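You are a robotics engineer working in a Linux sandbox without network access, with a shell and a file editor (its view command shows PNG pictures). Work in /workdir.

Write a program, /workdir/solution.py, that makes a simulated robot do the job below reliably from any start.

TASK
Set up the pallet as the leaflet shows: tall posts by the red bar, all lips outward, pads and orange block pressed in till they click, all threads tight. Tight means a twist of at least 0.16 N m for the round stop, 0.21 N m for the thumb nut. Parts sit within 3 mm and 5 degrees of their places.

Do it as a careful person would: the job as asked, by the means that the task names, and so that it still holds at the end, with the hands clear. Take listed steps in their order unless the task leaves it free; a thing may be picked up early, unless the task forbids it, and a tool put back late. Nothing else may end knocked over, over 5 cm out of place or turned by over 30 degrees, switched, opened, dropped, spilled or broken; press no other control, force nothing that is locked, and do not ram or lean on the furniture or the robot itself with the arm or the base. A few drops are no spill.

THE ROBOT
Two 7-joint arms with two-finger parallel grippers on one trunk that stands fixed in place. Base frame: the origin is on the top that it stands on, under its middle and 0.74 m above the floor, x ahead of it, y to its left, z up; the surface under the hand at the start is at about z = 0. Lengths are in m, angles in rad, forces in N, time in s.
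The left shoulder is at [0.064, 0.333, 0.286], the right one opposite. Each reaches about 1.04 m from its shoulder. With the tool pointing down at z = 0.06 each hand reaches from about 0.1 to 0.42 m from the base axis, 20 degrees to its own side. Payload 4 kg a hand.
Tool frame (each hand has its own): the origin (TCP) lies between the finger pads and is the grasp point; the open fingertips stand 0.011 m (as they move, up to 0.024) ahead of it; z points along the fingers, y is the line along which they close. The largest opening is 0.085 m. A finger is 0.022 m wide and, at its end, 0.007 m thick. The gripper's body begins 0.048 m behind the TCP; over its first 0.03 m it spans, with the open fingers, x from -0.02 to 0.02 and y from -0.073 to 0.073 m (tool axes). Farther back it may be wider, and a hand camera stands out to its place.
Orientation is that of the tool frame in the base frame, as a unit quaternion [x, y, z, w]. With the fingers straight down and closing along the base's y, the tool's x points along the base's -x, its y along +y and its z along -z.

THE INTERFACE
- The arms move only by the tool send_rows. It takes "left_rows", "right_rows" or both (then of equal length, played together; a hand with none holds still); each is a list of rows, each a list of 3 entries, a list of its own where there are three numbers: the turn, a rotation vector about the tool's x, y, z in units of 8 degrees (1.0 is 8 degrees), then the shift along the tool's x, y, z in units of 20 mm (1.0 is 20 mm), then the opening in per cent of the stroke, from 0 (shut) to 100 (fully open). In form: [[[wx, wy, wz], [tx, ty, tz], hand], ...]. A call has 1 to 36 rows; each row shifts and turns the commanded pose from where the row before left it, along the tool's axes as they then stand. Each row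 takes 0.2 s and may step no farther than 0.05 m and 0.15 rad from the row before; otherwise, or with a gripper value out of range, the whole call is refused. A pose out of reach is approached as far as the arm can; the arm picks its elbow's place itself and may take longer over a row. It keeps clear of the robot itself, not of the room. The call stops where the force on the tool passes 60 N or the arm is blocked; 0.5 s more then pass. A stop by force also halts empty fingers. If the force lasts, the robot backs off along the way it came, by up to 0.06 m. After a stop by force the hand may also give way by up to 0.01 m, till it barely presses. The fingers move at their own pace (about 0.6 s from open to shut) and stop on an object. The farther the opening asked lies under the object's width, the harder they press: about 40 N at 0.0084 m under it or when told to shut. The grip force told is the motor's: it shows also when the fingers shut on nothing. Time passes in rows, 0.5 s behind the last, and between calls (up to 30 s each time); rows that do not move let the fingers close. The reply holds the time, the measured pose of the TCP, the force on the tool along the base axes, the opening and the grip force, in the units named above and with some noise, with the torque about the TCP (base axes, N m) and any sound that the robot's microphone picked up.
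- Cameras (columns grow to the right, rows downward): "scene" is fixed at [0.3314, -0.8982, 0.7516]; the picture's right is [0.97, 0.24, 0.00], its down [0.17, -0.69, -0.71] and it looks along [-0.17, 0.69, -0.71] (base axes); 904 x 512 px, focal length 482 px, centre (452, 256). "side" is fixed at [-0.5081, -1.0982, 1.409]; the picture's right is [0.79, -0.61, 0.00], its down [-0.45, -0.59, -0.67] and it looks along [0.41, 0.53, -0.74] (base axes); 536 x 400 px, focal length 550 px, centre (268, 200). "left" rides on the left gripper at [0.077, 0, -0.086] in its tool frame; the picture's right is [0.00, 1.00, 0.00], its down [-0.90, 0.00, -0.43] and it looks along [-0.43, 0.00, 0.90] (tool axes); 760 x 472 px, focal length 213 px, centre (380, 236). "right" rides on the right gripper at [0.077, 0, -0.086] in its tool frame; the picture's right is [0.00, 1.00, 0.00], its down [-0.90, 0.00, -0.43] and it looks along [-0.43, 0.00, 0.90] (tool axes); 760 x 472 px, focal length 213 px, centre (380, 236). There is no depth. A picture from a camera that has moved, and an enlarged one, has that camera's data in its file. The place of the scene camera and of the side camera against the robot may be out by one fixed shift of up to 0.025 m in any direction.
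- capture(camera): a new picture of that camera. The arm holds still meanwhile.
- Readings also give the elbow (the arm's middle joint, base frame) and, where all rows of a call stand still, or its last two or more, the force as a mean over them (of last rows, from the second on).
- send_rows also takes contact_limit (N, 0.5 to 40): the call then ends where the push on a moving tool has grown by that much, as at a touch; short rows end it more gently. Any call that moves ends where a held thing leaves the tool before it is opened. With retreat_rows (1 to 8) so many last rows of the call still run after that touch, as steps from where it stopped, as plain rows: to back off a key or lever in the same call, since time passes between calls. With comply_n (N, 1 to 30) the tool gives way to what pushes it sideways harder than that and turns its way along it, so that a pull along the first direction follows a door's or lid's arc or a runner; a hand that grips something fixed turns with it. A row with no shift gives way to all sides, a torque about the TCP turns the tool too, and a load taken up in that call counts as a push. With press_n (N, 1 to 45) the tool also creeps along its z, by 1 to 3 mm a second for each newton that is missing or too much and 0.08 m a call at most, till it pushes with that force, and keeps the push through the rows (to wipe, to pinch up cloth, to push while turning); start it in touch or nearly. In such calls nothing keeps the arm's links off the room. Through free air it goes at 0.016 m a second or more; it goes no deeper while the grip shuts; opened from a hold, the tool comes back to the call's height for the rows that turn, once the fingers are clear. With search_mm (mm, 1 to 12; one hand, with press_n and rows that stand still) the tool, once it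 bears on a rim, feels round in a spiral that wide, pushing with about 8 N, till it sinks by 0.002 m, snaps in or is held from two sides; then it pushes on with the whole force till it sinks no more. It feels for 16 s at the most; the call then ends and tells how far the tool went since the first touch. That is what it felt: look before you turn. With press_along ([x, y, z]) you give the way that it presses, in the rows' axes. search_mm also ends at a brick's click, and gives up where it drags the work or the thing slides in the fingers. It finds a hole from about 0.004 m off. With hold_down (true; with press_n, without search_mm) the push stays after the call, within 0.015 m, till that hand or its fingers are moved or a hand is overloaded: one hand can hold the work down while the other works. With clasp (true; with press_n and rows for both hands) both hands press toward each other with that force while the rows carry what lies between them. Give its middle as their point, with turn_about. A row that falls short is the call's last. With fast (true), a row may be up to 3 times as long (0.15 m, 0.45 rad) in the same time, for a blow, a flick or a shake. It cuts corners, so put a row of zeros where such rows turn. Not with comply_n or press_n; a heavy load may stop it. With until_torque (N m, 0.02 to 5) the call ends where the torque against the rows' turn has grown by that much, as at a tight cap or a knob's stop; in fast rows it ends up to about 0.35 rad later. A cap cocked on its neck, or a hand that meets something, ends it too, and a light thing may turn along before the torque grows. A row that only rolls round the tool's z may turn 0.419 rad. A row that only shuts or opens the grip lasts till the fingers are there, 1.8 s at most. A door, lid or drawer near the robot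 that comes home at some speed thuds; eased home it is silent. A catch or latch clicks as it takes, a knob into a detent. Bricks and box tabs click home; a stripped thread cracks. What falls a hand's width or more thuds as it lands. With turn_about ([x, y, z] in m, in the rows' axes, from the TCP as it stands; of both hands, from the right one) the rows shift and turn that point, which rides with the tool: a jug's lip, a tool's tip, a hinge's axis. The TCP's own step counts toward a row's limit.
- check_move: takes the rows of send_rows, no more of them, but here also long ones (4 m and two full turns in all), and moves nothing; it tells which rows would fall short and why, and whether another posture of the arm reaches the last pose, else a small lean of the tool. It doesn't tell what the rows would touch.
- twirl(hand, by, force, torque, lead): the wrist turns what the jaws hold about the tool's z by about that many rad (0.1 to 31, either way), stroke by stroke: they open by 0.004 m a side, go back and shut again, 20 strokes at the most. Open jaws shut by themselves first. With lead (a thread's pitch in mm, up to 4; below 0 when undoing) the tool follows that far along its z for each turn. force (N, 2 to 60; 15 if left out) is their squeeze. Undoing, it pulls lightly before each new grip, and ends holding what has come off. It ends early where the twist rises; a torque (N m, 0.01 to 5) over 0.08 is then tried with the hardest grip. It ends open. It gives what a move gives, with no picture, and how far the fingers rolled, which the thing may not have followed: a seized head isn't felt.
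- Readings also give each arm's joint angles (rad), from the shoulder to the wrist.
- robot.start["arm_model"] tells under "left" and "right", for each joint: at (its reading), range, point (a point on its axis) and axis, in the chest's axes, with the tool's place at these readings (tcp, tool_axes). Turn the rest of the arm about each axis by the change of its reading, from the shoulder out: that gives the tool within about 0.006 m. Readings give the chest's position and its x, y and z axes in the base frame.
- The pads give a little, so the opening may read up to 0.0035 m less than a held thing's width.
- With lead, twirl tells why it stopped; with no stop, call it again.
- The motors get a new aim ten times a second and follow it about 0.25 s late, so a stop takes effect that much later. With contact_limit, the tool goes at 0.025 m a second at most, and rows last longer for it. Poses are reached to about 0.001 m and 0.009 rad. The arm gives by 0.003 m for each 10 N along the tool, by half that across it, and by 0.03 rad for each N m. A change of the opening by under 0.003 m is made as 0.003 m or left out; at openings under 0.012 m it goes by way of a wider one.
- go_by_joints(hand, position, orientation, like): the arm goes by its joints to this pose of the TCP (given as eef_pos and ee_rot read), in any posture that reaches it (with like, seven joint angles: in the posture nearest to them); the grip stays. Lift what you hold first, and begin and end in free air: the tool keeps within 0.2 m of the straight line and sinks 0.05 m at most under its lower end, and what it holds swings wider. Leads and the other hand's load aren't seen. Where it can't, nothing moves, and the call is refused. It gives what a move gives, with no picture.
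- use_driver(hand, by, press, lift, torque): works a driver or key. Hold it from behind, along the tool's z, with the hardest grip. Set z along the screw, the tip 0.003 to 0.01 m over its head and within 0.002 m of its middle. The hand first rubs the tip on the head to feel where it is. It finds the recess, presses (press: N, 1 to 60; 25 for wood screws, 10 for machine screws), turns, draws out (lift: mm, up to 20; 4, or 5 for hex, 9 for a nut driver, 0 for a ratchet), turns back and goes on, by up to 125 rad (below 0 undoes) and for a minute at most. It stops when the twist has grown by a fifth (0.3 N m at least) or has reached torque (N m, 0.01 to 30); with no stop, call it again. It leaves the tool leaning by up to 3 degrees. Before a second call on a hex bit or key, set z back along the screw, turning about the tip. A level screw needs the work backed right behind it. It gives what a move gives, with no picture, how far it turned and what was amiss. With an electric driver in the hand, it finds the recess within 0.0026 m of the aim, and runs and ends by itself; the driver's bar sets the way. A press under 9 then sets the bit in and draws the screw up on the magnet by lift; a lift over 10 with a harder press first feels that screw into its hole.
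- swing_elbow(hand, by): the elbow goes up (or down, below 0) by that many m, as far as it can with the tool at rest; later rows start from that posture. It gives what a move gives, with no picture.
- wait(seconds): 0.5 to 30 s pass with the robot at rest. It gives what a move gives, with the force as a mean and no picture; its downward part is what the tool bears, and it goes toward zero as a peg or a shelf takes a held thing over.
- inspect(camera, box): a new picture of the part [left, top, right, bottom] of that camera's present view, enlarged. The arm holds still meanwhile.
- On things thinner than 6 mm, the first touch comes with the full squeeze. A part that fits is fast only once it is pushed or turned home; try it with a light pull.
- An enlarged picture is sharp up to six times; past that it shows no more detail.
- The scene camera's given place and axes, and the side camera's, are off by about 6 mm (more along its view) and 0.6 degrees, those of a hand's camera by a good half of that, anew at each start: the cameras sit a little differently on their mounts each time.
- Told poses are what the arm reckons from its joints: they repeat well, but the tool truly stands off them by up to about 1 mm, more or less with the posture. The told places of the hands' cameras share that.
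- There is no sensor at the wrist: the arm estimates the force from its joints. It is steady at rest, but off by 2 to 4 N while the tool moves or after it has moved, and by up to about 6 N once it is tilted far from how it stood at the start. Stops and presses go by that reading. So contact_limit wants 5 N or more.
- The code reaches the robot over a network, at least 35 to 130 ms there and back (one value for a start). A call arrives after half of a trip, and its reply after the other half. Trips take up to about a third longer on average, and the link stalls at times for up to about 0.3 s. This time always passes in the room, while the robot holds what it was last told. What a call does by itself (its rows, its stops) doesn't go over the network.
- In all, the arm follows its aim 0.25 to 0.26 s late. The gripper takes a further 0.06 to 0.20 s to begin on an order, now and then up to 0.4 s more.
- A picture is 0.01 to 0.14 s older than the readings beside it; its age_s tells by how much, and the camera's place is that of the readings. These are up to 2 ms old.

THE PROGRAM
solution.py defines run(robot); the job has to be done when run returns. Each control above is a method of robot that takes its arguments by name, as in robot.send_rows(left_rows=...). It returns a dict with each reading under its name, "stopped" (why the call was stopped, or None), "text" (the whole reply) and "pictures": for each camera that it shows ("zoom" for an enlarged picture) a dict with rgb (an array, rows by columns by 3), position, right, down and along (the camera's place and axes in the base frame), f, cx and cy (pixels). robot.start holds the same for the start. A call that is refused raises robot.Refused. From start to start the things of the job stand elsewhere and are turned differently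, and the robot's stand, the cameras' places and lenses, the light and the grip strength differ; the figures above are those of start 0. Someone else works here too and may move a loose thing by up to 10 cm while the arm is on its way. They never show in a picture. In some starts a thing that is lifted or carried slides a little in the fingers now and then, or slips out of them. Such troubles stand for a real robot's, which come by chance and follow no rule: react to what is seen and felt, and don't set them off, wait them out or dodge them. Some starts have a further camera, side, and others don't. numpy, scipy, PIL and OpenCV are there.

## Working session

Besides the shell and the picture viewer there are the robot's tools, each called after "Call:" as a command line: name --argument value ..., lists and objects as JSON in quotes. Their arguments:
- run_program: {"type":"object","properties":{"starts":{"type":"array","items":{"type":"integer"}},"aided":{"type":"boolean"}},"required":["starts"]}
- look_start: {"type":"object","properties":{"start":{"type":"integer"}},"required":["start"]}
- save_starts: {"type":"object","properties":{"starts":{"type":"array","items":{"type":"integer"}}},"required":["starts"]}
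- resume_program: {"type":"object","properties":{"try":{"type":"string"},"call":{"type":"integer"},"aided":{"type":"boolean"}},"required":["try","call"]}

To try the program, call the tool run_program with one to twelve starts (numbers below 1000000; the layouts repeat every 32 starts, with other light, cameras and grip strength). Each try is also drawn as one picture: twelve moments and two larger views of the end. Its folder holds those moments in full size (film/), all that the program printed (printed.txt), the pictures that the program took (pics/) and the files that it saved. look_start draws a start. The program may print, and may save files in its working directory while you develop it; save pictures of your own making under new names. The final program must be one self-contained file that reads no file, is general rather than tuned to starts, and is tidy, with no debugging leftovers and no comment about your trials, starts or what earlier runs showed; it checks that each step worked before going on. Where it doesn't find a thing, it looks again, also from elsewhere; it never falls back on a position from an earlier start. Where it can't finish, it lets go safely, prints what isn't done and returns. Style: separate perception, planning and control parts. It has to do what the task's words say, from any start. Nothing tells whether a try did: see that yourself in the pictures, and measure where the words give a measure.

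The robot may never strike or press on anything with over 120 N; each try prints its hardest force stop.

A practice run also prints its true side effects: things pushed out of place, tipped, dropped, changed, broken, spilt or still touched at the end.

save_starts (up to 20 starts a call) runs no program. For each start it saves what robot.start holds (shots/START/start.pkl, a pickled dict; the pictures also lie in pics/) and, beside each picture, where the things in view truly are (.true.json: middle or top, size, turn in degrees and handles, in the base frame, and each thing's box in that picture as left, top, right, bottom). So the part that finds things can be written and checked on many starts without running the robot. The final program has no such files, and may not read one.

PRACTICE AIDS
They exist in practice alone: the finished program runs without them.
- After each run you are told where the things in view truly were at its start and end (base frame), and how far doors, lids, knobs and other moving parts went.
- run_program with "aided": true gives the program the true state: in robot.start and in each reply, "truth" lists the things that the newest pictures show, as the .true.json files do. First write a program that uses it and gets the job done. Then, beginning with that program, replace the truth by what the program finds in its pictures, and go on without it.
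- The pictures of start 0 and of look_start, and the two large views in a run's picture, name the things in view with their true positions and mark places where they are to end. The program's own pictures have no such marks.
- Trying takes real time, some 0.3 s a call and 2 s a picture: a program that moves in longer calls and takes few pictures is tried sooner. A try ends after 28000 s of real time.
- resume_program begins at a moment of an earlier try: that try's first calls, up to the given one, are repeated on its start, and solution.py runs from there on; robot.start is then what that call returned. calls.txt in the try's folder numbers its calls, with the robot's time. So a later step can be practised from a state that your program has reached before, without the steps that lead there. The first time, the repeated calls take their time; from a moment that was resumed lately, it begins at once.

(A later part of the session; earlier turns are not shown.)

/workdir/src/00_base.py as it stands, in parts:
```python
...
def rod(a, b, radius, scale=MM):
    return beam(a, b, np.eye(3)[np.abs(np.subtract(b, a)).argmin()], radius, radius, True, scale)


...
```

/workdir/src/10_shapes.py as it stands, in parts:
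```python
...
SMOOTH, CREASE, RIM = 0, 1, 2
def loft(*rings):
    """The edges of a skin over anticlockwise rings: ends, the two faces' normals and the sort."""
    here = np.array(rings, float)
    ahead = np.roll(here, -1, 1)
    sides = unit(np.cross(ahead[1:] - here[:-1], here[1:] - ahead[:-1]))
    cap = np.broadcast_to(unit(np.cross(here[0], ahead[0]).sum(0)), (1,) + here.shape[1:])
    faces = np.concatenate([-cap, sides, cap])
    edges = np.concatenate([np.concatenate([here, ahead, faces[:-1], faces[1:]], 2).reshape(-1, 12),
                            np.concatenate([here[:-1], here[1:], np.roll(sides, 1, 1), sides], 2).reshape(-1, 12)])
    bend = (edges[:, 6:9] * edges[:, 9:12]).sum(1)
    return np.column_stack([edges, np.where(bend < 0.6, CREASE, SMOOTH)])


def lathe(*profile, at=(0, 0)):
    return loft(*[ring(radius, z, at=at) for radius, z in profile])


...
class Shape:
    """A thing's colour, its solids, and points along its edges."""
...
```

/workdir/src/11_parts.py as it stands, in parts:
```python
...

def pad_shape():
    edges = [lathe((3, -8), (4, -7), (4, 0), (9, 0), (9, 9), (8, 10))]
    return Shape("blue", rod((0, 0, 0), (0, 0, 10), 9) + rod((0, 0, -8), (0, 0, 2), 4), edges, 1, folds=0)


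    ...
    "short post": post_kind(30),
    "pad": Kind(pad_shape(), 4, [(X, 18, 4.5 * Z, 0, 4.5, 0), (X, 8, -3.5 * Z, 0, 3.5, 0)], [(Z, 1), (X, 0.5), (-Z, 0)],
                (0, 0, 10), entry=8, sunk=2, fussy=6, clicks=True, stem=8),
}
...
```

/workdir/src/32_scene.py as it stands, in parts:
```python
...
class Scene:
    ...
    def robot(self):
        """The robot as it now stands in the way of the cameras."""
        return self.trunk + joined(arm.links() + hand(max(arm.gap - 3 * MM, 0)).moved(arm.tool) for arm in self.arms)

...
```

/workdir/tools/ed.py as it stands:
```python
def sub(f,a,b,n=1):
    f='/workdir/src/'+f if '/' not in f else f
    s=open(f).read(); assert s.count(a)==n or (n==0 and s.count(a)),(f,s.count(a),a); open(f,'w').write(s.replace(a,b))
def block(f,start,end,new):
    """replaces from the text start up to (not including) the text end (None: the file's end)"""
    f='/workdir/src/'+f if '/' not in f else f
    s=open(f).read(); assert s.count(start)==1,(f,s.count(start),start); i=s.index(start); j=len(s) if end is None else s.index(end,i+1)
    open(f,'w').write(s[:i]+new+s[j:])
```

```bash
cd /workdir; cat src/21_body.py src/42_grasp.py
```

```text
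STROKE = 0.085
PARKED = np.array([0, -0.2, 0, 1.5, 0, 0.6])
CAMERA = pose((0.0768, 0, -0.0862), frame((-0.4305, 0, 0.9026), (-0.9026, 0, -0.4305)))


def fingertip(gap):
    """How far the fingertips stand ahead of the TCP."""
    return np.sqrt(0.0575 ** 2 - (gap / 2 - 0.0057) ** 2) - 0.033


def fingers(gap):
    g, tip = gap / 2 / MM, fingertip(gap) / MM
    knuckle = (0, 61, -62 - 0.6 * g)
    one = (box((-11, g, tip - 38), (11, g + 7.5, tip)) + box((-9, g + 7, tip - 45), (9, g + 13.5, tip - 6))
           + beam((0, g + 11, tip - 22), (0, g + 26, tip - 54), X, 13, 6)
           + beam((0, g + 25.5, tip - 45), knuckle, X, 14, 8)
           + beam((0, g + 7.5, tip - 39), (0, 13.2, -77.5), X, 19.5, 6))
    return one + one.moved(turn(Z, np.pi))


PALM = box((-13, -25, -62), (13, 25, -49)) + box((-18, -42, -100), (18, 42, -62))
WRIST = (rod((0, 0, -225), (0, 0, -100), 39) + box((-55, -20, -121), (-30, 20, -81))
         + beam((35, 0, -122), (70, 0, -106), Y, 6, 6) + beam((67, 0, -105), (95, 0, -92), Y, 17, 12)
         + box((30, -46, -165), (83, 46, -140)))


def hand(gap):
    return fingers(gap) + PALM + WRIST


@functools.cache
def hand_skin(gap_mm, spacing, shut_mm=None):
    """Points over the hand, closer together on the fingers; with shut_mm also over the way that they close."""
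    parts = fingers(gap_mm * MM)
    points = [parts[[0, 1, 5, 6]].skin(spacing), (parts[[2, 3, 4, 7, 8, 9]] + (PALM + WRIST).grown(3 * MM)).skin(2.2 * spacing)]
    if shut_mm:
        points.append(fingers(shut_mm * MM)[[0, 5]].skin(spacing))
    return np.concatenate(points)


@dataclass(eq=False)
class Arm:
    """The state of one arm, as last read."""
    side: str
    kinematics: Kinematics
    q: np.ndarray = None
    tool: np.ndarray = None
    gap: float = STROKE
    force: np.ndarray = None

    def parked(self):
        """The arm as it stands when it keeps out of the way."""
        q = np.append(PARKED, self.q[6])
        return replace(self, q=q, tool=self.kinematics.forward(q[None])[0])

    def links(self):
        (_, shoulder, _, elbow, _, wrist, _), tool = (stack[0] for stack in self.kinematics.joints(self.q[None]))
        return (rod(shoulder, elbow, 0.055, 1) + rod(elbow, wrist, 0.05, 1)
                + rod(wrist, apply(tool, -0.22 * Z[None])[0], 0.048, 1))

    def bulk(self):
        """The arm as an obstacle."""
        joints = self.kinematics.joints(self.q[None])[0][0, [3, 5]]
        return (self.links() + joined(rod(joint - 0.055 * Z, joint + 0.055 * Z, 0.06, 1) for joint in joints)
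                + box((-55, -76, -225), (98, 76, 25)).moved(self.tool))


def trunk_solids(shoulders):
    """What stands fixed: the camera mast between the arms, and each arm's foot."""
    solids = (rod((0, 0, 0), (0, 0, 100), 44) + box((-112, -30, 88), (80, 30, 128))
              + rod((0, 0, 120), (-168, 0, 745), 20) + box((-190, -90, 740), (-65, 90, 915)))
    for shoulder in shoulders:
        foot = rod((0, 0, 0), (0, 0, 290), 49) + box((-62, -28, 0), (0, 28, 125))
        solids += foot.moved(pose(shoulder * (1, 1, 0)))
    return solids


DOWN = np.diag([-1.0, 1, -1])
SLACK_MM, FINGER_DEPTH_MM = 10, 38
BACK_OFF, HANDS_OFF, RISE, DUMP_HEIGHT = 0.05, 0.1, 0.065, 0.15


@dataclass
class Grasps:
    """Poses of the tool in a part's frame, with the width between the fingers (mm) and how poor the hold is."""
    poses: np.ndarray
    widths: np.ndarray
    costs: np.ndarray

    def __getitem__(self, which):
        return Grasps(self.poses[which], self.widths[which], self.costs[which])


def tip_places(contact, body, wider, axes, floors, offset):
    """The best places for the fingertips (mm) on the contact points, for each way of keeping off the floors.

    The fingers keep off the points of the body that are wider than the pinch.
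    """
    reach = np.abs(contact).max() + 14
    tips = ground_grid((offset - 14, -reach), (offset + 14.1, reach), 1 + (reach > 30)).reshape(-1, 3)[:, [0, 2, 1]]
    local = (body @ axes)[None] - tips[:, None]
    tips = tips[~((np.abs(local[..., 0]) < 22) & (local[..., 2] < -FINGER_DEPTH_MM)).any(1)]
    local = (wider @ axes)[None] - tips[:, None]
    tips = tips[~((np.abs(local[..., 0]) < 12.3) & (local[..., 2] < 1.3)).any(1)]
    if not len(tips):
        return []
    local = (contact @ axes)[None] - tips[:, None]
    inside = np.minimum(11 - np.abs(local[..., 0]), -local[..., 2])
    cover, bite = ramp(inside, 0, 3), inside.max(1)
    middle = cover @ contact / np.maximum(cover.sum(1), 1e-6)[:, None]
    costs = (3 * ramp(bite, 7, 1.5) ** 2 + (1 - cover.sum(1) / cover.sum(1).max(initial=1e-6)) ** 2
             + np.abs(middle[:, 0]) / 25 + np.where(bite < 2.5, np.inf, 0))
    ends = np.stack([(tips + side * 11 * X) @ axes.T for side in (1, -1)])
    clear = [level - (ends @ normal).max(0) for normal, level in floors if normal @ axes[:, 2] > 0.45]
    limits = [np.all([room >= need for room, need in zip(clear, needs)], 0)
              for needs in itertools.product((-np.inf, -2, 2.3), repeat=len(clear))]
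    limits += [np.where(inside > 0, -local[..., 2], 0).max(1) <= depth for depth in (7.1, 16)]
    aimed = costs + (0.2 if offset else 0.01) * np.abs(tips[:, 0] - offset)
    chosen = {np.where(fits, aimed, np.inf).argmin() for fits in limits if np.isfinite(costs[fits]).any()}
    return [(tips[k] @ axes.T, costs[k]) for k in sorted(chosen)]


@functools.cache
def grasps_for(name):
    """A part's grasps: each of its pinches, come at from all round the closing axis."""
    kind, found = KINDS[name], []
    for axis, width, middle, breadth, height, extra in kind.pinches:
        pinch = pose(middle * MM, frame(X if abs(axis[2]) else Z, axis))
        contact = np.array([(u, 0, v) for u in np.linspace(-breadth, breadth, 2 * int(breadth / 3) + 1)
                            for v in np.linspace(-height, height, 15)])
        skin = apply(inverse(pinch), kind.shape.solids.skin(4 * MM)) / MM
        body, wider = (np.unique(np.round(points * (1, 0, 1), 1), axis=0) for points in (skin, skin[np.abs(skin[:, 1]) > width / 2 + 1]))
        floors = [(normal, (body @ normal).max()) for normal in (X, -X, Z, -Z)]
        if kind.shape.corners[:, 2].min() < -MM < MM < middle[2]:
            floors.append((-Z, middle[2]))
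        for step in range(24 if kind.shape.folds == 1 or middle[1] else 13):
            axes = rot(step * np.pi / 12 * Y) @ DOWN
            for offset in (0, 0.36 * max(breadth, 11), -0.36 * max(breadth, 11))[:1 if step % 6 else 3]:
                for tip, cost in tip_places(contact, body, wider, axes, floors, offset):
                    tool = pinch @ pose(tip * MM - fingertip(width * MM) * axes[:, 2], axes)
                    found += [(either, width, cost + extra) for either in (tool, tool @ turn(Z, np.pi))]
    return Grasps(*map(np.array, zip(*found)))


def set_down(name, place):
    """The poses in which a part can be left at a place on the bench, and how shaky each is."""
    shape, options = SHAPES[name], []
    for up, shaky in KINDS[name].rests:
        axes = frame(up, np.eye(3)[np.abs(up).argmin()]).T
        for yaw in circle(8 if shape.folds or not up[2] else 1):
            R = rot(yaw * Z) @ axes
            options.append((pose(place - R @ shape.middle * (1, 1, 0) - (shape.corners @ R[2]).min() * Z, R), shaky))
    return options


def free_places(scene, thing, count):
    """Roomy places on the bench, in easy reach, the best first."""
    ground = scene.ground(0.02, 0.09)
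    room = (scene.bulk(thing) + scene.trunk).distance(ground + 0.012 * Z, 0.11)
    reach = np.array([np.linalg.norm((ground - arm.kinematics.shoulder)[:, :2], axis=1) for arm in scene.arms])
    worth = (20 * room - 4 * np.abs(reach - 0.45).min(0) - ramp(np.abs(reach - 0.46).max(0), 0.15, 0.3)
             - np.linalg.norm(ground - thing.middle, axis=1) - 3 * ramp(apply(inverse(scene.bench), ground)[:, 0], 0.1, 0.3))
    worth[room < min(thing.shape.radius + 0.02, 0.05)] = -np.inf
    places = []
    while len(places) < count and np.isfinite(worth.max()):
        places.append(ground[worth.argmax()])
        away = np.linalg.norm(ground - places[-1], axis=1)
        worth = np.where(away < 0.07, -np.inf, worth - 0.5 * ramp(away, 0.3, 0))
    return places


@dataclass
class Reach:
    """How an arm gets at a part: the tool's pose there, and its postures when drawn back and when raised."""
    arm: Arm
    tool: np.ndarray
    drawn_back: np.ndarray
    raised: np.ndarray


class Stop:
    """A pose that a part may have on its way, and what it costs each arm to hold it there with each grasp."""

    def __init__(self, spaces, shape, T, grasps, cost=0.0, fussy=0.5, drop=0.0, rise=RISE, rough=False):
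        self.spaces, self.pose, self.grasps, self.cost, self.rise = spaces, T, grasps, cost, rise
        tools = (T @ shape.twins(12 if rough else 24))[:, None] @ grasps.poses
        self.tools, costs = tools, np.full((len(spaces),) + tools.shape[:2], np.inf)
        self.falls = np.zeros(tools.shape[:2])
        lean = np.arccos(np.clip(-tools[..., 2, 2], -1, 1))
        for width in np.unique(grasps.widths).tolist():
            where = np.nonzero((lean < 1.06) & (grasps.widths == width))
            skin = hand_skin(width + SLACK_MM, 0.011 if rough else 0.005, width)
            lift = np.maximum(1.7 * MM - apply(tools[where], skin[ConvexHull(skin).vertices])[..., 2].min(1), 0)
            tools[where], self.falls[where] = shifted(tools[where], lift[:, None] * Z), lift
            where, lift = tuple(index[lift <= drop] for index in where), lift[lift <= drop]
            arms = np.array([space.postures(tools[where], False, SWIVELS[:3] if rough else SWIVELS)[1] for space in spaces])
            for space, own, total in zip(spaces, arms, costs):
                room = np.zeros(len(own))
                room[np.isfinite(own)] = space.hand_room(tools[where][np.isfinite(own)], skin, floor=False)
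                total[where] = (own + np.where(room > 1.2 * MM, 2 * ramp(room, 6 * MM, MM) ** 2, np.inf) + 0.4 * lift / MM
                                + 0.8 * lean[where] + fussy * (lean[where] / 0.8) ** 2 + 1.5 * ramp(lean[where], 0.8, 1.05))
        self.options = costs

    @property
    def costs(self):
        return self.options.min(1)

    @property
    def costs_to_take(self):
        return np.where(self.falls > 0.3 * MM, np.inf, self.options).min(1)

    def reach(self, arm, grasp):
        """Checks the best way for that arm and grasp in full; strikes it out and gives None if it fails."""
        space, width = self.spaces[arm], int(self.grasps.widths[grasp])
        twin = self.options[arm, :, grasp].argmin()
        tool = self.tools[twin, grasp]
        back = tool @ pose(np.linspace(0, -BACK_OFF, 7)[:, None] * Z)
        up = shifted(tool, np.linspace(0, self.rise, 9)[:, None] * Z)
        if (space.hand_room(back, hand_skin(width + SLACK_MM, 0.004), floor=False).min() > MM
                and space.hand_room(up, hand_skin(width, 0.004), floor=False).min() > MM):
            for swivel in SWIVELS:
                (q,), (cost,) = space.postures(tool[None], swivels=(swivel,))
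                ways = [space.glide(q, line[::2]) if cost < 2.5 else [] for line in (back, up)]
                if [len(way) for way in ways] == [4, 5]:
                    return Reach(space.arm, tool, ways[0][-1], ways[1][-1])
        self.options[arm, twin, grasp] = np.inf
        return None


REGRASP, HANDOVER = 4.0, 3.0


@dataclass
class Handover:
    """How a part goes from hand to hand in the air: each arm's reach at it, and the grasp of the second."""
    giver: Reach
    taker: Reach
    grasp: Grasps


def hands_apart(first, second):
    """How far two hands keep from each other while one comes to its grasp on a part and the other leaves its own."""
    rooms = []
    for still, moving in ((first, second), (second, first)):
        width = int(moving.widths[0])
        way = moving.poses[0] @ pose(np.array([0, -0.012, -0.03])[:, None] * Z)
        solids = hand(still.widths[0] * MM).moved(still.poses[0])
        rooms.append(solids.distance(apply(way, hand_skin(width + SLACK_MM, 0.005, width))).min())
    return min(rooms)


class Meeting:
    """A stop in the air: held by its stem, the part goes over into a grasp of the other hand that suits the goal."""

    def __init__(self, goal, kind, grasps):
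        self.goal, self.shape, self.grasps = goal, kind.shape, grasps
        self.onward = goal.costs[::-1] + goal.grasps.costs
        self.costs = np.where(grasps.widths == kind.stem, HANDOVER + self.onward.min(1, keepdims=True), np.inf)

    def reach(self, arm, grasp):
        """Finds the handover from that arm and grasp; strikes them out and gives None if there is none."""
        held, spaces = self.grasps[[grasp]], [self.goal.spaces[arm], self.goal.spaces[1 - arm]]
        for k in np.argsort(self.onward[arm])[:min(np.isfinite(self.onward[arm]).sum(), 16)]:
            wanted = self.goal.grasps[[k]]
            taken = max((replace(wanted, poses=twin @ wanted.poses) for twin in self.shape.twins(4)),
                        key=functools.partial(hands_apart, held))
            if hands_apart(held, taken) > 2.5 * MM and self.goal.reach(1 - arm, k):
                reaches = self._place(spaces, (held, taken))
                if reaches:
                    return Handover(*reaches, taken)
        self.costs[arm, grasp] = np.inf
        return None

    @staticmethod
    def _place(spaces, grasps):
        """Where over the bench both arms can hold the part at ease: the reach of each."""
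        rng, count = np.random.default_rng(0), 2000
        poses = pose(rng.uniform((0.2, -0.2, 0.13), (0.5, 0.2, 0.3), (count, 3)),
                     Rotation.from_quat(rng.normal(size=(count, 4))).as_matrix())
        poses = poses[(np.abs(apply(inverse(spaces[0].bench), poses[:, :3, 3])[:, :2]) < BENCH - 0.08).all(1)]
        tools = [poses @ grasp.poses[0] for grasp in grasps]
        postures, costs = zip(*(space.postures(own, swivels=SWIVELS[:5]) for space, own in zip(spaces, tools)))
        total = sum(costs) + 4 * poses[:, 2, 3] + sum(ramp(own[:, 2, 2], -0.3, 0.7) for own in tools)
        for k in np.argsort(total)[:min(np.isfinite(total).sum(), 40)]:
            lines = [own[k] @ pose(np.linspace(0, -HANDS_OFF, 6)[:, None] * Z) for own in tools]
            ways = [space.glide(q[k], line) if space.hand_room(line, hand_skin(40, 0.012)).min() > 0.025 else []
                    for space, q, line in zip(spaces, postures, lines)]
            first, second = (replace(space.arm, q=q[k]).links() for space, q in zip(spaces, postures))
            if [len(way) for way in ways] == [6, 6] and first.distance(second.skin(0.03)).min() > 0.05:
                return [Reach(space.arm, line[0], way[-1], way[0]) for space, line, way in zip(spaces, lines, ways)]
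        return None


class Route:
    """Plans how a part gets to its seat: straight, by way of the other hand, or set down and taken anew."""

    def __init__(self, scene, thing, seat, shunned=()):
        """Without a seat, the part is only to be cleared out of the way."""
        self.scene, self.thing, self.seat = scene, thing, seat
        self.kind, self.grasps = KINDS[thing.kind], grasps_for(thing.kind)
        self.spaces = [scene.space(arm, thing, parked=True) for arm in scene.arms]
        self.places, self.stops, self.values, self.next = free_places(scene, thing, 12), [], np.zeros(0), None
        self.ends = []
        if seat is not None:
            goal = self._goal(self.grasps)
            self.ends = [goal, Meeting(goal, self.kind, self.grasps)]
        self.start = Stop(self.spaces, thing.shape, thing.pose, self.grasps, drop=0.4 * MM)
        for arm, tool in shunned:
            alike = ramp(angle_between(self.start.tools, tool), 1.0, 0.2) * (np.linalg.norm(tool[:3, 3] - thing.middle) < 0.06)
            self.start.options[scene.arms.index(arm)] += 3 * alike

    def _goal(self, grasps):
        return Stop(self.spaces, self.thing.shape, self.seat, grasps, fussy=self.kind.fussy, rise=RISE + self.kind.entry * MM / 2)

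    def _stop(self, T, shaky, grasps):
        drop = 5 * MM if shaky < 1 else MM
        return Stop(self.spaces, self.thing.shape, T, grasps, shaky + REGRASP, drop=drop, rough=True)

    def _widen(self, count):
        """Takes more places to set the part down into account, and finds what remains to be done from each."""
        self.stops += [self._stop(T, shaky, self.grasps) for place in self.places[:count]
                       for T, shaky in set_down(self.thing.kind, place)]
        self.places = self.places[count:]
        self.values = np.array([np.inf if self.ends else stop.cost for stop in self.stops])
        for _ in range(3 if self.ends else 0):
            onward = self._onward().min(0) + self.grasps.costs
            self.values = np.array([stop.cost + (stop.costs_to_take + onward).min() for stop in self.stops])

    def _onward(self):
        """For each stop and each end: the cost of bringing the part there with each arm and grasp, and on."""
        costs = [stop.costs + value for stop, value in zip(self.stops, self.values)] + [end.costs for end in self.ends]
        return np.reshape(costs, (-1,) + self.start.costs.shape)

    def first_leg(self):
        """How to pick the part up: the reach, the grasp, and the cost of the whole route; None if there is none."""
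        for count, good in ((0, 1.7 * REGRASP), (3, 3.2 * REGRASP), (4, 6 * REGRASP), (5, np.inf)):
            self._widen(count)
            for _ in range(300):
                totals = self._onward() + self.start.costs + self.grasps.costs
                if not totals.min(initial=np.inf) < good:
                    break
                k, arm, grasp = np.unravel_index(totals.argmin(), totals.shape)
                pick, self.next = self.start.reach(arm, grasp), (self.stops + self.ends)[k]
                if pick and self.next.reach(arm, grasp):
                    log("plan", pick.arm.side, eul(self.next.pose) if self.next in self.stops else type(self.next).__name__, "cost", totals.min().round(1), "grasp", eul(self.grasps.poses[grasp]), self.grasps.costs[grasp].round(1), "pick", self.start.costs[arm, grasp].round(1))
                    return pick, self.grasps[[grasp]], totals.min()
        return None

    def second_leg(self, arm, held):
        """Where to take the part as it is now held: the reach or the handover, and whether that is at the seat."""
        index = self.scene.arms.index(arm)

        def choices():
            if self.next in self.ends:
                yield self._goal(held), True
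                yield Meeting(self.ends[0], self.kind, held), False
            for count in (0 if self.stops else 3, 9):
                self._widen(count)
                costs = [min(value, 99) + stop.costs[index].min() - 99 * (stop is self.next)
                         for stop, value in zip(self.stops, self.values)]
                for k in np.argsort(costs):
                    yield self._stop(self.stops[k].pose, self.stops[k].cost - REGRASP, held), False

        for stop, is_seat in choices():
            while np.isfinite(stop.costs[index, 0]):
                reach = stop.reach(index, 0)
                if reach:
                    return reach, is_seat
        return None, False


def plan_turning(scene, thing, seat):
    """How to screw a part down from above: the arm, its posture, the tool on the seated part, and the stroke."""
    kind, step, best = KINDS[thing.kind], np.pi / 12, (0, None)
    width, top = kind.pinches[0][1], kind.top[2] * MM
    level = top - min(0.68 * top, 0.022) + fingertip(width * MM)
    tools = seat @ pose(level * Z, rot(-circle(24)[:, None] * Z) @ DOWN)
    for arm in scene.arms:
        space = scene.space(arm, thing, parked=True)
        skin = hand_skin(width + 16, 0.004, width)
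        room = np.min([space.hand_room(shifted(tools, height * Z), skin) for height in (0, 0.015, 0.035)], 0)
        postures, costs = space.postures(tools)
        for first in np.flatnonzero(np.isfinite(costs)):
            arc = (first + np.arange(13)) % 24
            arc = arc[:np.append(room[arc] > 2.5 * MM, False).argmin()]
            way = space.glide(postures[first], tools[arc])
            stroke = min((len(way) - 2) * step, 2.5, 2.5 - abs(way[-1][6]) + len(way) * step) if way else 0
            raised = space.glide(postures[first], shifted(tools[first], np.array([0.03, 0.06])[:, None] * Z))
            worth = stroke - 0.4 * costs[first] - 0.2 * abs(way[len(way) // 2][6]) + 2 if stroke > 0.4 else 0
            if worth > best[0] and len(raised) == 2:
                best = worth, (arm, raised[-1], tools[first], stroke)
    return best[1]


def plan_dump(scene, arm, thing):
    """A posture with the hand straight down, well over a free place."""
    tools = pose(np.array(free_places(scene, thing, 5))[:, None] + DUMP_HEIGHT * Z, rot(circle(8)[:, None] * Z) @ DOWN).reshape(-1, 4, 4)
    space = scene.space(arm, thing, parked=True)
    postures, costs = space.postures(tools)
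    low = shifted(tools, (0.04 - DUMP_HEIGHT) * Z)
    costs += np.arange(len(tools)) / 16 + np.where(space.hand_room(low, hand_skin(85, 0.01), floor=False) > 0.01, 0, np.inf)
    return postures[costs.argmin()] if np.isfinite(costs.min()) else None


def plan_push(scene, thing):
    """How to press on a part's top with the shut fingers."""
    upright = thing.shape.twin_near(thing.pose, scene.deck.pose) if thing.shape.flips else thing.pose
    poses = [pose((KINDS[thing.kind].top + offset * X) * MM) @ turn(Y, lean) @ turn(Z, angle) @ pose(fingertip(0) * Z, DOWN)
             for offset in (0, 4, -4) for lean in (0, 0.25, -0.25) for angle in circle(4 if thing.shape.folds else 1)]
    pushes = Grasps(np.array(poses), np.zeros(len(poses), int), np.zeros(len(poses)))
    stop = Stop([scene.space(arm, thing, parked=True) for arm in scene.arms], thing.shape, upright, pushes)
    while np.isfinite(stop.costs.min()):
        reach = stop.reach(*np.unravel_index(stop.costs.argmin(), stop.costs.shape))
        if reach:
            return reach
    return None


def next_leg(scene, kind, seat, shunned):
    """The route of the loose part of that kind that is easiest to mount, or of one that is in the way, and its first leg."""
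    loose = [thing for thing in scene.things if thing.kind in KINDS and not thing.base]
    wanted = [thing for thing in loose if thing.kind == kind]
    legs = []
    for thing in wanted:
        route = Route(scene, thing, seat, shunned)
        legs.append((route, route.first_leg()))
        if legs[-1][1] and legs[-1][1][2] < 0.7 * REGRASP:
            break
    legs = [(route, leg) for route, leg in legs if leg]
    if legs:
        return min(legs, key=lambda item: item[1][2])
    places = np.array([thing.middle for thing in wanted] + [seat[:3, 3]])
    for thing in sorted(loose, key=lambda thing: np.linalg.norm(places - thing.middle, axis=1).min()):
        route = Route(scene, thing, None, shunned)
        leg = thing not in wanted and route.first_leg()
        if leg:
            return route, leg
    raise Trouble(f"no way to take the {kind}", places[0])
```

```bash
cd /workdir; cat > solution.py <<'EOF'
import numpy as np, json
from scipy.spatial.transform import Rotation
from PIL import Image
def show(tag,r):
    print(tag,r['time_s'],r['left_eef_pos'],r['left_ee_rot'],r['left_force'],r['left_finger_gap'],r.get('stopped'),r.get('heard'))
    for t in r.get('truth',[]) or []:
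        s=json.dumps(t)
        if 'pad' in s or 'post' in s or 'deck' in s or 'pallet' in s: print('   ',s[:260])
def run(robot):
    r=robot.start
    print(r['text'][:600])
    show('start',r)
    r=robot.capture(camera='scene'); show('scene',r)
    robot.inspect(camera='scene',box=[300,60,604,230])
    robot.capture(camera='left')
    R=Rotation.from_quat(r['left_ee_rot']).as_matrix()
    r=robot.send_rows(left_rows=[[[0,0,0],[0,0,0],0]]*8,press_n=9,press_along=(-R[2]).tolist(),search_mm=4)
    show('search',r); print(r['text'][:900])
    r=robot.capture(camera='scene'); show('scene',r)
    robot.capture(camera='left')
EOF
```

```text
(no output)
```

Call:
resume_program --try "025_start19" --call 858 --aided true

```text
start 19: the program crashed; ended at 1760 s after 1 calls; force stops 0; side effects: pl pad2 is still touched; picture: runs/026_start19/film.png
truly, at the start (base frame, m): pallet deck middle [0.216, -0.093, 0.03], turned 90.0 degrees; tall post middle [0.358, 0.35, 0.042], turned -12.0 degrees; tall post middle [0.367, 0.132, 0.048], turned -82.0 degrees; short post middle [0.12, 0.241, 0.031], turned -101.0 degrees; short post middle [0.117, 0.117, 0.031], turned 25.0 degrees; end bar middle [0.32, -0.333, 0.024], turned -90.0 degrees; rest pad middle [0.165, -0.296, 0.009], turned -41.0 degrees; rest pad middle [0.296, -0.272, 0.009], turned 42.0 degrees; rest pad middle [0.134, -0.37, 0.009], turned 157.0 degrees; rest pad middle [0.219, -0.542, 0.009], turned -11.0 degrees; data block middle [0.346, -0.531, 0.01], turned -3.0 degrees; round stop middle [0.49, -0.323, 0.018], turned 37.0 degrees; thumb nut middle [0.424, -0.11, 0.009], turned -51.0 degrees; thumb nut middle [0.407, -0.55, 0.009], turned -131.0 degrees; leaflet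 middle [0.581, -0.081, 0.133], turned -92.0 degrees; bushes bin middle [0.663, -0.56, 0.363], turned -90.0 degrees
truly, at the end (base frame, m): pallet deck middle [0.217, -0.092, 0.03], turned 90.0 degrees; tall post middle [0.161, -0.16, 0.056], turned 90.0 degrees; tall post middle [0.273, -0.16, 0.056], turned -90.0 degrees; short post middle [0.273, -0.04, 0.045], turned -90.0 degrees; short post middle [0.161, -0.04, 0.045], turned 90.0 degrees; end bar middle [0.217, -0.22, 0.036], turned -90.0 degrees; rest pad middle [0.27, -0.16, 0.08], turned 115.0 degrees; rest pad middle [0.164, -0.16, 0.08], turned 118.0 degrees; rest pad middle [0.164, -0.04, 0.058], turned -173.0 degrees; data block middle [0.217, -0.1, 0.028], turned -90.0 degrees; round stop middle [0.217, 0.02, 0.056], turned -95.0 degrees; thumb nut middle [0.245, -0.22, 0.054], turned -128.0 degrees; thumb nut middle [0.189, -0.22, 0.054], turned 146.0 degrees; post holder middle [0.316, 0.171, 0.009], turned -82.0 degrees; leaflet middle [0.581, -0.081, 0.133], turned -92.0 degrees; pad board middle [0.29, -0.405, 0.007], turned -90.0 degrees
joint angles: [1.351, 0.539, -0.007, 2.054, 0.763, 0.595, 1.127]
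left_elbow: [0.1122, 0.121, 0.647]
right_eef_pos: [0.5722, -0.3286, 0.6827]
right_ee_rot: [-0.252, 0.775, -0.18, 0.552]
right_force: [1.9, 1.2, -0.8]
right_mean force: [1.83, 1.2, -0.81]
right_wrist_torque: [-0.11, 0.05, -0.59]
right_finger_gap: 0.0184
right_finger_force: 0.1
right_
start 1760.0 [0.2616, -0.0416, 0.0943] [-0.003, 0.98, -0.002, 0.201] [0.1, 0.2, 6.9] 0.0177 None None
    {"name": "pallet deck", "centre": [0.217, -0.092, 0.03], "size": [0.3, 0.17, 0.059], "yaw": 90.0, "tilt": 0, "foot_top_z": [0.0, 0.059]}
    {"name": "tall post", "centre": [0.161, -0.16, 0.056], "size": [0.034, 0.038, 0.084], "yaw": 90.0, "tilt": 0, "foot_top_z": [0.014, 0.098]}
    {"name": "tall post", "centre": [0.273, -0.16, 0.056], "size": [0.034, 0.038, 0.084], "yaw": -90.0, "tilt": 0, "foot_top_z": [0.014, 0.098]}
    {"name": "short post", "centre": [0.273, -0.04, 0.045], "size": [0.034, 0.038, 0.062], "yaw": -90.0, "tilt": 0, "foot_top_z": [0.014, 0.076]}
    {"name": "short post", "centre": [0.161, -0.04, 0.045], "size": [0.034, 0.038, 0.062], "yaw": 90.0, "tilt": 0, "foot_top_z": [0.014, 0.076]}
    {"name": "rest pad", "centre": [0.27, -0.16, 0.08], "size": [0.018, 0.018, 0.018], "yaw": 115.0, "tilt": 0, "foot_top_z": [0.071, 0.089]}
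    {"name": "rest pad", "centre": [0.164, -0.16, 0.08], "size": [0.018, 0.018, 0.018], "yaw": 118.0, "tilt": 0, "foot_top_z": [0.071, 0.089]}
    {"name": "rest pad", "centre": [0.266, -0.041, 0.065], "size": [0.018, 0.018, 0.018], "yaw": -35.0, "tilt": 7, "foot_top_z": [0.054, 0.075]}
    {"name": "rest pad", "centre": [0.164, -0.04, 0.058], "size": [0.018, 0.018, 0.018], "yaw": -173.0, "tilt": 0, "foot_top_z": [0.049, 0.067]}
    {"name": "post holder", "centre": [0.316, 0.171, 0.009], "size": [0.17, 0.17, 0.018], "yaw": -82.0, "tilt": 0, "foot_top_z": [0.0, 0.018]}
Traceback (most recent call last):
  File "solution.py", line 13, in run
    r=robot.capture(camera='scene'); show('scene',r)
                                     ~~~~^^^^^^^^^^^
  File "solution.py", line 5, in show
    print(tag,r['time_s'],r['left_eef_pos'],r['left_ee_rot'],r['left_force'],r['left_finger_gap'],r.get('stopped'),r.get('heard'))
              ~^^^^^^^^^^
KeyError: 'time_s'
```

```bash
cd /workdir; sed -i "s/print(tag,r\['time_s'\],r\['left_eef_pos'\],r\['left_ee_rot'\],r\['left_force'\],r\['left_finger_gap'\]/print(tag,r.get('time_s'),r.get('left_eef_pos'),r.get('left_ee_rot'),r.get('left_force'),r.get('left_finger_gap')/; s/print(r\['text'\]\[:600\])/pass/; s/; print(r\['text'\]\[:900\])//" solution.py; sed -i "s/if 'pad' in s or 'post' in s or 'deck' in s or 'pallet' in s: print('   ',s\[:260\])/if tag!='start' and ('rest pad' in s or ' post' in s or 'deck' in s): print('   ',t['name'],t['centre'],t['yaw'],t['tilt'])/" solution.py; cat solution.py
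```

```text
import numpy as np, json
from scipy.spatial.transform import Rotation
from PIL import Image
def show(tag,r):
    print(tag,r.get('time_s'),r.get('left_eef_pos'),r.get('left_ee_rot'),r.get('left_force'),r.get('left_finger_gap'),r.get('stopped'),r.get('heard'))
    for t in r.get('truth',[]) or []:
        s=json.dumps(t)
        if tag!='start' and ('rest pad' in s or ' post' in s or 'deck' in s): print('   ',t['name'],t['centre'],t['yaw'],t['tilt'])
def run(robot):
    r=robot.start
    pass
    show('start',r)
    r=robot.capture(camera='scene'); show('scene',r)
    robot.inspect(camera='scene',box=[300,60,604,230])
    robot.capture(camera='left')
    R=Rotation.from_quat(r['left_ee_rot']).as_matrix()
    r=robot.send_rows(left_rows=[[[0,0,0],[0,0,0],0]]*8,press_n=9,press_along=(-R[2]).tolist(),search_mm=4)
    show('search',r)
    r=robot.capture(camera='scene'); show('scene',r)
    robot.capture(camera='left')
```

Call:
resume_program --try "025_start19" --call 858 --aided true

```text
start 19: the program crashed; ended at 1760 s after 3 calls; force stops 0; side effects: pl pad2 is still touched; picture: runs/027_start19/film.png
truly, at the start (base frame, m): pallet deck middle [0.216, -0.093, 0.03], turned 90.0 degrees; tall post middle [0.358, 0.35, 0.042], turned -12.0 degrees; tall post middle [0.367, 0.132, 0.048], turned -82.0 degrees; short post middle [0.12, 0.241, 0.031], turned -101.0 degrees; short post middle [0.117, 0.117, 0.031], turned 25.0 degrees; end bar middle [0.32, -0.333, 0.024], turned -90.0 degrees; rest pad middle [0.165, -0.296, 0.009], turned -41.0 degrees; rest pad middle [0.296, -0.272, 0.009], turned 42.0 degrees; rest pad middle [0.134, -0.37, 0.009], turned 157.0 degrees; rest pad middle [0.219, -0.542, 0.009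], turned -11.0 degrees; data block middle [0.346, -0.531, 0.01], turned -3.0 degrees; round stop middle [0.49, -0.323, 0.018], turned 37.0 degrees; thumb nut middle [0.424, -0.11, 0.009], turned -51.0 degrees; thumb nut middle [0.407, -0.55, 0.009], turned -131.0 degrees; leaflet middle [0.581, -0.081, 0.133], turned -92.0 degrees; bushes bin middle [0.663, -0.56, 0.363], turned -90.0 degrees
truly, at the end (base frame, m): pallet deck middle [0.217, -0.092, 0.03], turned 90.0 degrees; tall post middle [0.161, -0.16, 0.056], turned 90.0 degrees; tall post middle [0.273, -0.16, 0.056], turned -90.0 degrees; short post middle [0.273, -0.04, 0.045], turned -90.0 degrees; short post middle [0.161, -0.04, 0.045], turned 90.0 degrees; end bar middle [0.217, -0.22, 0.036], turned -90.0 degrees; rest pad middle [0.27, -0.16, 0.08], turned 115.0 degrees; rest pad middle [0.164, -0.16, 0.08], turned 118.0 degrees; rest pad middle [0.266, -0.041, 0.065], turned -35.0 degrees; rest pad middle [0.164, -0.04, 0.058], turned -173.0 degrees; data block middle [0.217, -0.1, 0.028], turned -90.0 degrees; round stop middle [0.217, 0.02, 0.056], turned -95.0 degrees; thumb nut middle [0.245, -0.22, 0.054], turned -128.0 degrees; thumb nut middle [0.189, -0.22, 0.054], turned 146.0 degrees; post holder middle [0.316, 0.171, 0.009], turned -82.0 degrees; leaflet middle [0.581, -0.081, 0.133], turned -92.0 degrees
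start 1760.0 [0.2616, -0.0416, 0.0943] [-0.003, 0.98, -0.002, 0.201] [0.1, 0.2, 6.9] 0.0177 None None
scene None None None None None None None
    pallet deck [0.217, -0.092, 0.03] 90.0 0
    tall post [0.161, -0.16, 0.056] 90.0 0
    tall post [0.273, -0.16, 0.056] -90.0 0
    short post [0.273, -0.04, 0.045] -90.0 0
    short post [0.161, -0.04, 0.045] 90.0 0
    rest pad [0.27, -0.16, 0.08] 115.0 0
    rest pad [0.164, -0.16, 0.08] 118.0 0
    rest pad [0.266, -0.041, 0.065] -35.0 7
    rest pad [0.164, -0.04, 0.058] -173.0 0
Traceback (most recent call last):
  File "solution.py", line 16, in run
    R=Rotation.from_quat(r['left_ee_rot']).as_matrix()
                         ~^^^^^^^^^^^^^^^
KeyError: 'left_ee_rot'
```

```bash
cd /workdir; sed -i "s/R=Rotation.from_quat(r\['left_ee_rot'\])/R=Rotation.from_quat(robot.start['left_ee_rot'])/" solution.py
```

```text
(no output)
```

Call:
resume_program --try "025_start19" --call 858 --aided true

```text
start 19: the program ran to its end; ended at 1775 s after 6 calls; force stops 0; side effects: pl short0 is still touched; pl pad2 is still touched; picture: runs/028_start19/film.png
truly, at the start (base frame, m): pallet deck middle [0.216, -0.093, 0.03], turned 90.0 degrees; tall post middle [0.358, 0.35, 0.042], turned -12.0 degrees; tall post middle [0.367, 0.132, 0.048], turned -82.0 degrees; short post middle [0.12, 0.241, 0.031], turned -101.0 degrees; short post middle [0.117, 0.117, 0.031], turned 25.0 degrees; end bar middle [0.32, -0.333, 0.024], turned -90.0 degrees; rest pad middle [0.165, -0.296, 0.009], turned -41.0 degrees; rest pad middle [0.296, -0.272, 0.009], turned 42.0 degrees; rest pad middle [0.134, -0.37, 0.009], turned 157.0 degrees; rest pad middle [0.219, -0.542, 0.009], turned -11.0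 degrees; data block middle [0.346, -0.531, 0.01], turned -3.0 degrees; round stop middle [0.49, -0.323, 0.018], turned 37.0 degrees; thumb nut middle [0.424, -0.11, 0.009], turned -51.0 degrees; thumb nut middle [0.407, -0.55, 0.009], turned -131.0 degrees; leaflet middle [0.581, -0.081, 0.133], turned -92.0 degrees; bushes bin middle [0.663, -0.56, 0.363], turned -90.0 degrees
truly, at the end (base frame, m): pallet deck middle [0.217, -0.092, 0.03], turned 90.0 degrees; tall post middle [0.161, -0.16, 0.056], turned 90.0 degrees; tall post middle [0.273, -0.16, 0.056], turned -90.0 degrees; short post middle [0.272, -0.04, 0.045], turned -90.0 degrees; short post middle [0.161, -0.04, 0.045], turned 90.0 degrees; end bar middle [0.217, -0.22, 0.036], turned -90.0 degrees; rest pad middle [0.27, -0.16, 0.08], turned 115.0 degrees; rest pad middle [0.164, -0.16, 0.08], turned 118.0 degrees; rest pad middle [0.268, -0.039, 0.06], turned -35.0 degrees; rest pad middle [0.164, -0.04, 0.058], turned -173.0 degrees; data block middle [0.217, -0.1, 0.028], turned -90.0 degrees; round stop middle [0.217, 0.02, 0.056], turned -95.0 degrees; thumb nut middle [0.245, -0.22, 0.054], turned -128.0 degrees; thumb nut middle [0.189, -0.22, 0.054], turned 146.0 degrees; post holder middle [0.316, 0.171, 0.009], turned -82.0 degrees; leaflet middle [0.581, -0.081, 0.133], turned -92.0 degrees
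start 1760.0 [0.2616, -0.0416, 0.0943] [-0.003, 0.98, -0.002, 0.201] [0.1, 0.2, 6.9] 0.0177 None None
scene None None None None None None None
    pallet deck [0.217, -0.092, 0.03] 90.0 0
    tall post [0.161, -0.16, 0.056] 90.0 0
    tall post [0.273, -0.16, 0.056] -90.0 0
    short post [0.273, -0.04, 0.045] -90.0 0
    short post [0.161, -0.04, 0.045] 90.0 0
    rest pad [0.27, -0.16, 0.08] 115.0 0
    rest pad [0.164, -0.16, 0.08] 118.0 0
    rest pad [0.266, -0.041, 0.065] -35.0 7
    rest pad [0.164, -0.04, 0.058] -173.0 0
search 1774.8 [0.2621, -0.0397, 0.089] [0.002, 0.978, -0.002, 0.208] [1.0, -0.7, 0.0] 0.0177 stopped in row 8 (left hand): it sank and bears again, or is held from two sides; the commanded pose is now the measured one None
    pallet deck [0.217, -0.092, 0.03] 90.0 0
    tall post [0.161, -0.16, 0.056] 90.0 0
    tall post [0.273, -0.16, 0.056] -90.0 0
    short post [0.272, -0.04, 0.045] -90.0 1
    short post [0.161, -0.04, 0.045] 90.0 0
    rest pad [0.27, -0.16, 0.08] 115.0 0
    rest pad [0.164, -0.16, 0.08] 118.0 0
    rest pad [0.268, -0.039, 0.06] -35.0 8
    rest pad [0.164, -0.04, 0.058] -173.0 0
scene None None None None None None None
    pallet deck [0.217, -0.092, 0.03] 90.0 0
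    tall post [0.161, -0.16, 0.056] 90.0 0
    tall post [0.273, -0.16, 0.056] -90.0 0
    short post [0.272, -0.04, 0.045] -90.0 1
    short post [0.161, -0.04, 0.045] 90.0 0
    rest pad [0.27, -0.16, 0.08] 115.0 0
    rest pad [0.164, -0.16, 0.08] 118.0 0
    rest pad [0.268, -0.039, 0.06] -35.0 8
    rest pad [0.164, -0.04, 0.058] -173.0 0
```

```bash
cd /workdir; export PYTHONPATH=$PYTHONPATH:tools OMP_NUM_THREADS=1; cat tools/dev.py; ls runs | tr '\n' ' '; nproc; free -g | head -2
python3 - <<'EOF'
from ed import *
sub('10_shapes.py','np.where(bend < 0.6, CREASE, SMOOTH)','np.where(bend < 0.68, CREASE, SMOOTH)')
sub('11_parts.py' if 'def pad_shape' in open('/workdir/src/11_parts.py').read() else '10_shapes.py','''    edges = [lathe((3, -8), (4, -7), (4, 0), (9, 0), (9, 9), (8, 10))]
    return Shape("blue", rod((0, 0, 0), (0, 0, 10), 9) + rod((0, 0, -8), (0, 0, 2), 4), edges, 1, folds=0)''','''    edges = [lathe((3, -7), (3.95, -5.9), (3.95, 0), (9, 0), (9, 9.25), (7.7, 11))]
    return Shape("blue", rod((0, 0, 0), (0, 0, 10.6), 8.9) + rod((0, 0, -6.8), (0, 0, 2), 3.9), edges, 1, folds=0)''')
sub('11_parts.py','''[(X, 18, 4.5 * Z, 0, 4.5, 0), (X, 8, -3.5 * Z, 0, 3.5, 0)], [(Z, 1), (X, 0.5), (-Z, 0)],
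                (0, 0, 10), entry=8,''','''[(X, 18, 4.7 * Z, 0, 4.7, 0), (X, 8, -3 * Z, 0, 3, 0)], [(Z, 1), (X, 0.5), (-Z, 0)],
                (0, 0, 11), entry=7,''')
EOF
grep -n "pad" src/11_parts.py
```

```text
import glob,os,sys,pickle,time
sys.path.insert(0,'/workdir/tools')
from mont import mont
for _f in sorted(glob.glob('/workdir/src/*.py')): exec(compile(open(_f).read(),_f,'exec'))
np.set_printoptions(precision=3,suppress=True,linewidth=170)
def overlay(shape,T,view,reach=1*MM,img=None,crop=False):
    im=view.rgb.copy() if img is None else img
    e=find_edges(shape,T,view,reach)
    px=view.project(apply(T,e.points))[0]
    for p,w,o in zip(px,e.weights,e.misfit(T)[0]):
        c=(0,255,0) if w>0.1 and abs(o)<0.5*MM else (255,255,0) if w>0.1 else (255,0,255)
        cv2.circle(im,tuple(np.round(p*16).astype(int).tolist()),12,c,-1,cv2.LINE_AA,4)
    return im
def wire(im,view,solids,col=(255,0,0)):
    for c in solids.corners():
        px,d=view.project(c)
        if (d>0.01).all(): cv2.polylines(im,[cv2.convexHull(np.round(px*8).astype(np.int32))],True,col,1,cv2.LINE_AA,3)
    return im
def start(s): return pickle.load(open(f'/workdir/shots/{s}/start.pkl','rb'))
def eul(T): return f"{(T[:3,3]*1e3).round(1)}{Rotation.from_matrix(T[:3,:3]).as_euler('xyz',degrees=True).round(1)}"
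def log(*a): print(*a)
def load(run,fresh=True):
    """views of a recorded run, and a Scene"""
    d=pickle.load(open(glob.glob(f'/workdir/runs/{run}/rec.pkl')[0],'rb')); st=d['start']
    arms=[Arm(h,Kinematics(st['arm_model'][h],np.array(st['chest position']))) for h in SIDES]
    mounts={}; views=[]
    for k,r in enumerate(d['rec']):
        p=dict(r['pic']); p['rgb']=cv2.imdecode(p['rgb'],1)
        m=mounts.setdefault(r['camera'],Mount())
        if not fresh: m.error=r['mount']
        v=View(p,m,Solids(*r['screens'])); v.camera=r['camera']; v.number=k; v.time=r['time']; v.arms=r['arms']; views.append(v)
    for a,(q,t,g) in zip(arms,d['rec'][-1]['arms']): a.q,a.tool,a.gap=q,t,g
    return views,Scene(arms),d
def things_of(d): return [Thing(k,(SHAPES[k] if k in SHAPES else LARGE[k][0]),T,s) for k,T,s in d['things']]
def crop(im,view,T,shape,size=300,m=1.25):
    c,dep=view.project(apply(T,shape.middle[None])); r=shape.radius*m*view.f/dep[0]
    M=np.array([[size/2/r,0,size/2-c[0,0]*size/2/r],[0,size/2/r,size/2-c[0,1]*size/2/r]])
    out=cv2.warpAffine(im,M,(size,size),flags=cv2.INTER_CUBIC); return out,M
def show(shape,T,view,size=300,gain=1.0,dots=True):
    out,M=crop(np.clip(view.rgb*gain,0,255).astype(np.uint8),view,T,shape,size)
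    if dots:
        e=find_edges(shape,T,view,1*MM); px=view.project(apply(T,e.points))[0]@M[:,:2].T+M[:,2]
        for p,w,o in zip(px,e.weights,e.misfit(T)[0]):
            cv2.circle(out,tuple(np.round(p*16).astype(int).tolist()),14,(0,255,0) if w>0.1 and abs(o)<0.5*MM else (255,255,0) if w>0.1 else (255,0,255),-1,cv2.LINE_AA,4)
    return out
003_start0 004_start0 005_start14 006_start14 007_start14 008_start14 009_start14 010_start14 011_start11 011_start17 011_start23 012_start19 012_start24 012_start28 012_start29 012_start30 012_start4 012_start5 012_start9 013_start11 013_start17 013_start19 013_start24 014_start1 014_start12 015_start0 015_start11 015_start17 015_start2 015_start23 015_start30 015_start4 015_start5 015_start7 015_start9 016_start23 017_start23 018_start23 019_start23 020_start23 021_start2 021_start3 021_start6 021_start8 022_start32 022_start34 022_start35 022_start36 022_start38 022_start39 022_start40 022_start42 023_start24 023_start34 023_start4 023_start40 024_start34 025_start13 025_start14 025_start15 025_start16 025_start18 025_start19 025_start20 025_start21 026_start19 027_start19 028_start19 1
               total        used        free      shared  buff/cache   available
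Mem:               3           0           3           0           0           3
25:def pad_shape():
85:         "pad board": (tray_shape(210, 180, 14), 0, (0.013,)), "post holder": (tray_shape(170, 170, 18), 0, (0.017,))}
125:    "pad": Kind(pad_shape(), 4, [(X, 18, 4.7 * Z, 0, 4.7, 0), (X, 8, -3 * Z, 0, 3, 0)], [(Z, 1), (X, 0.5), (-Z, 0)],
```

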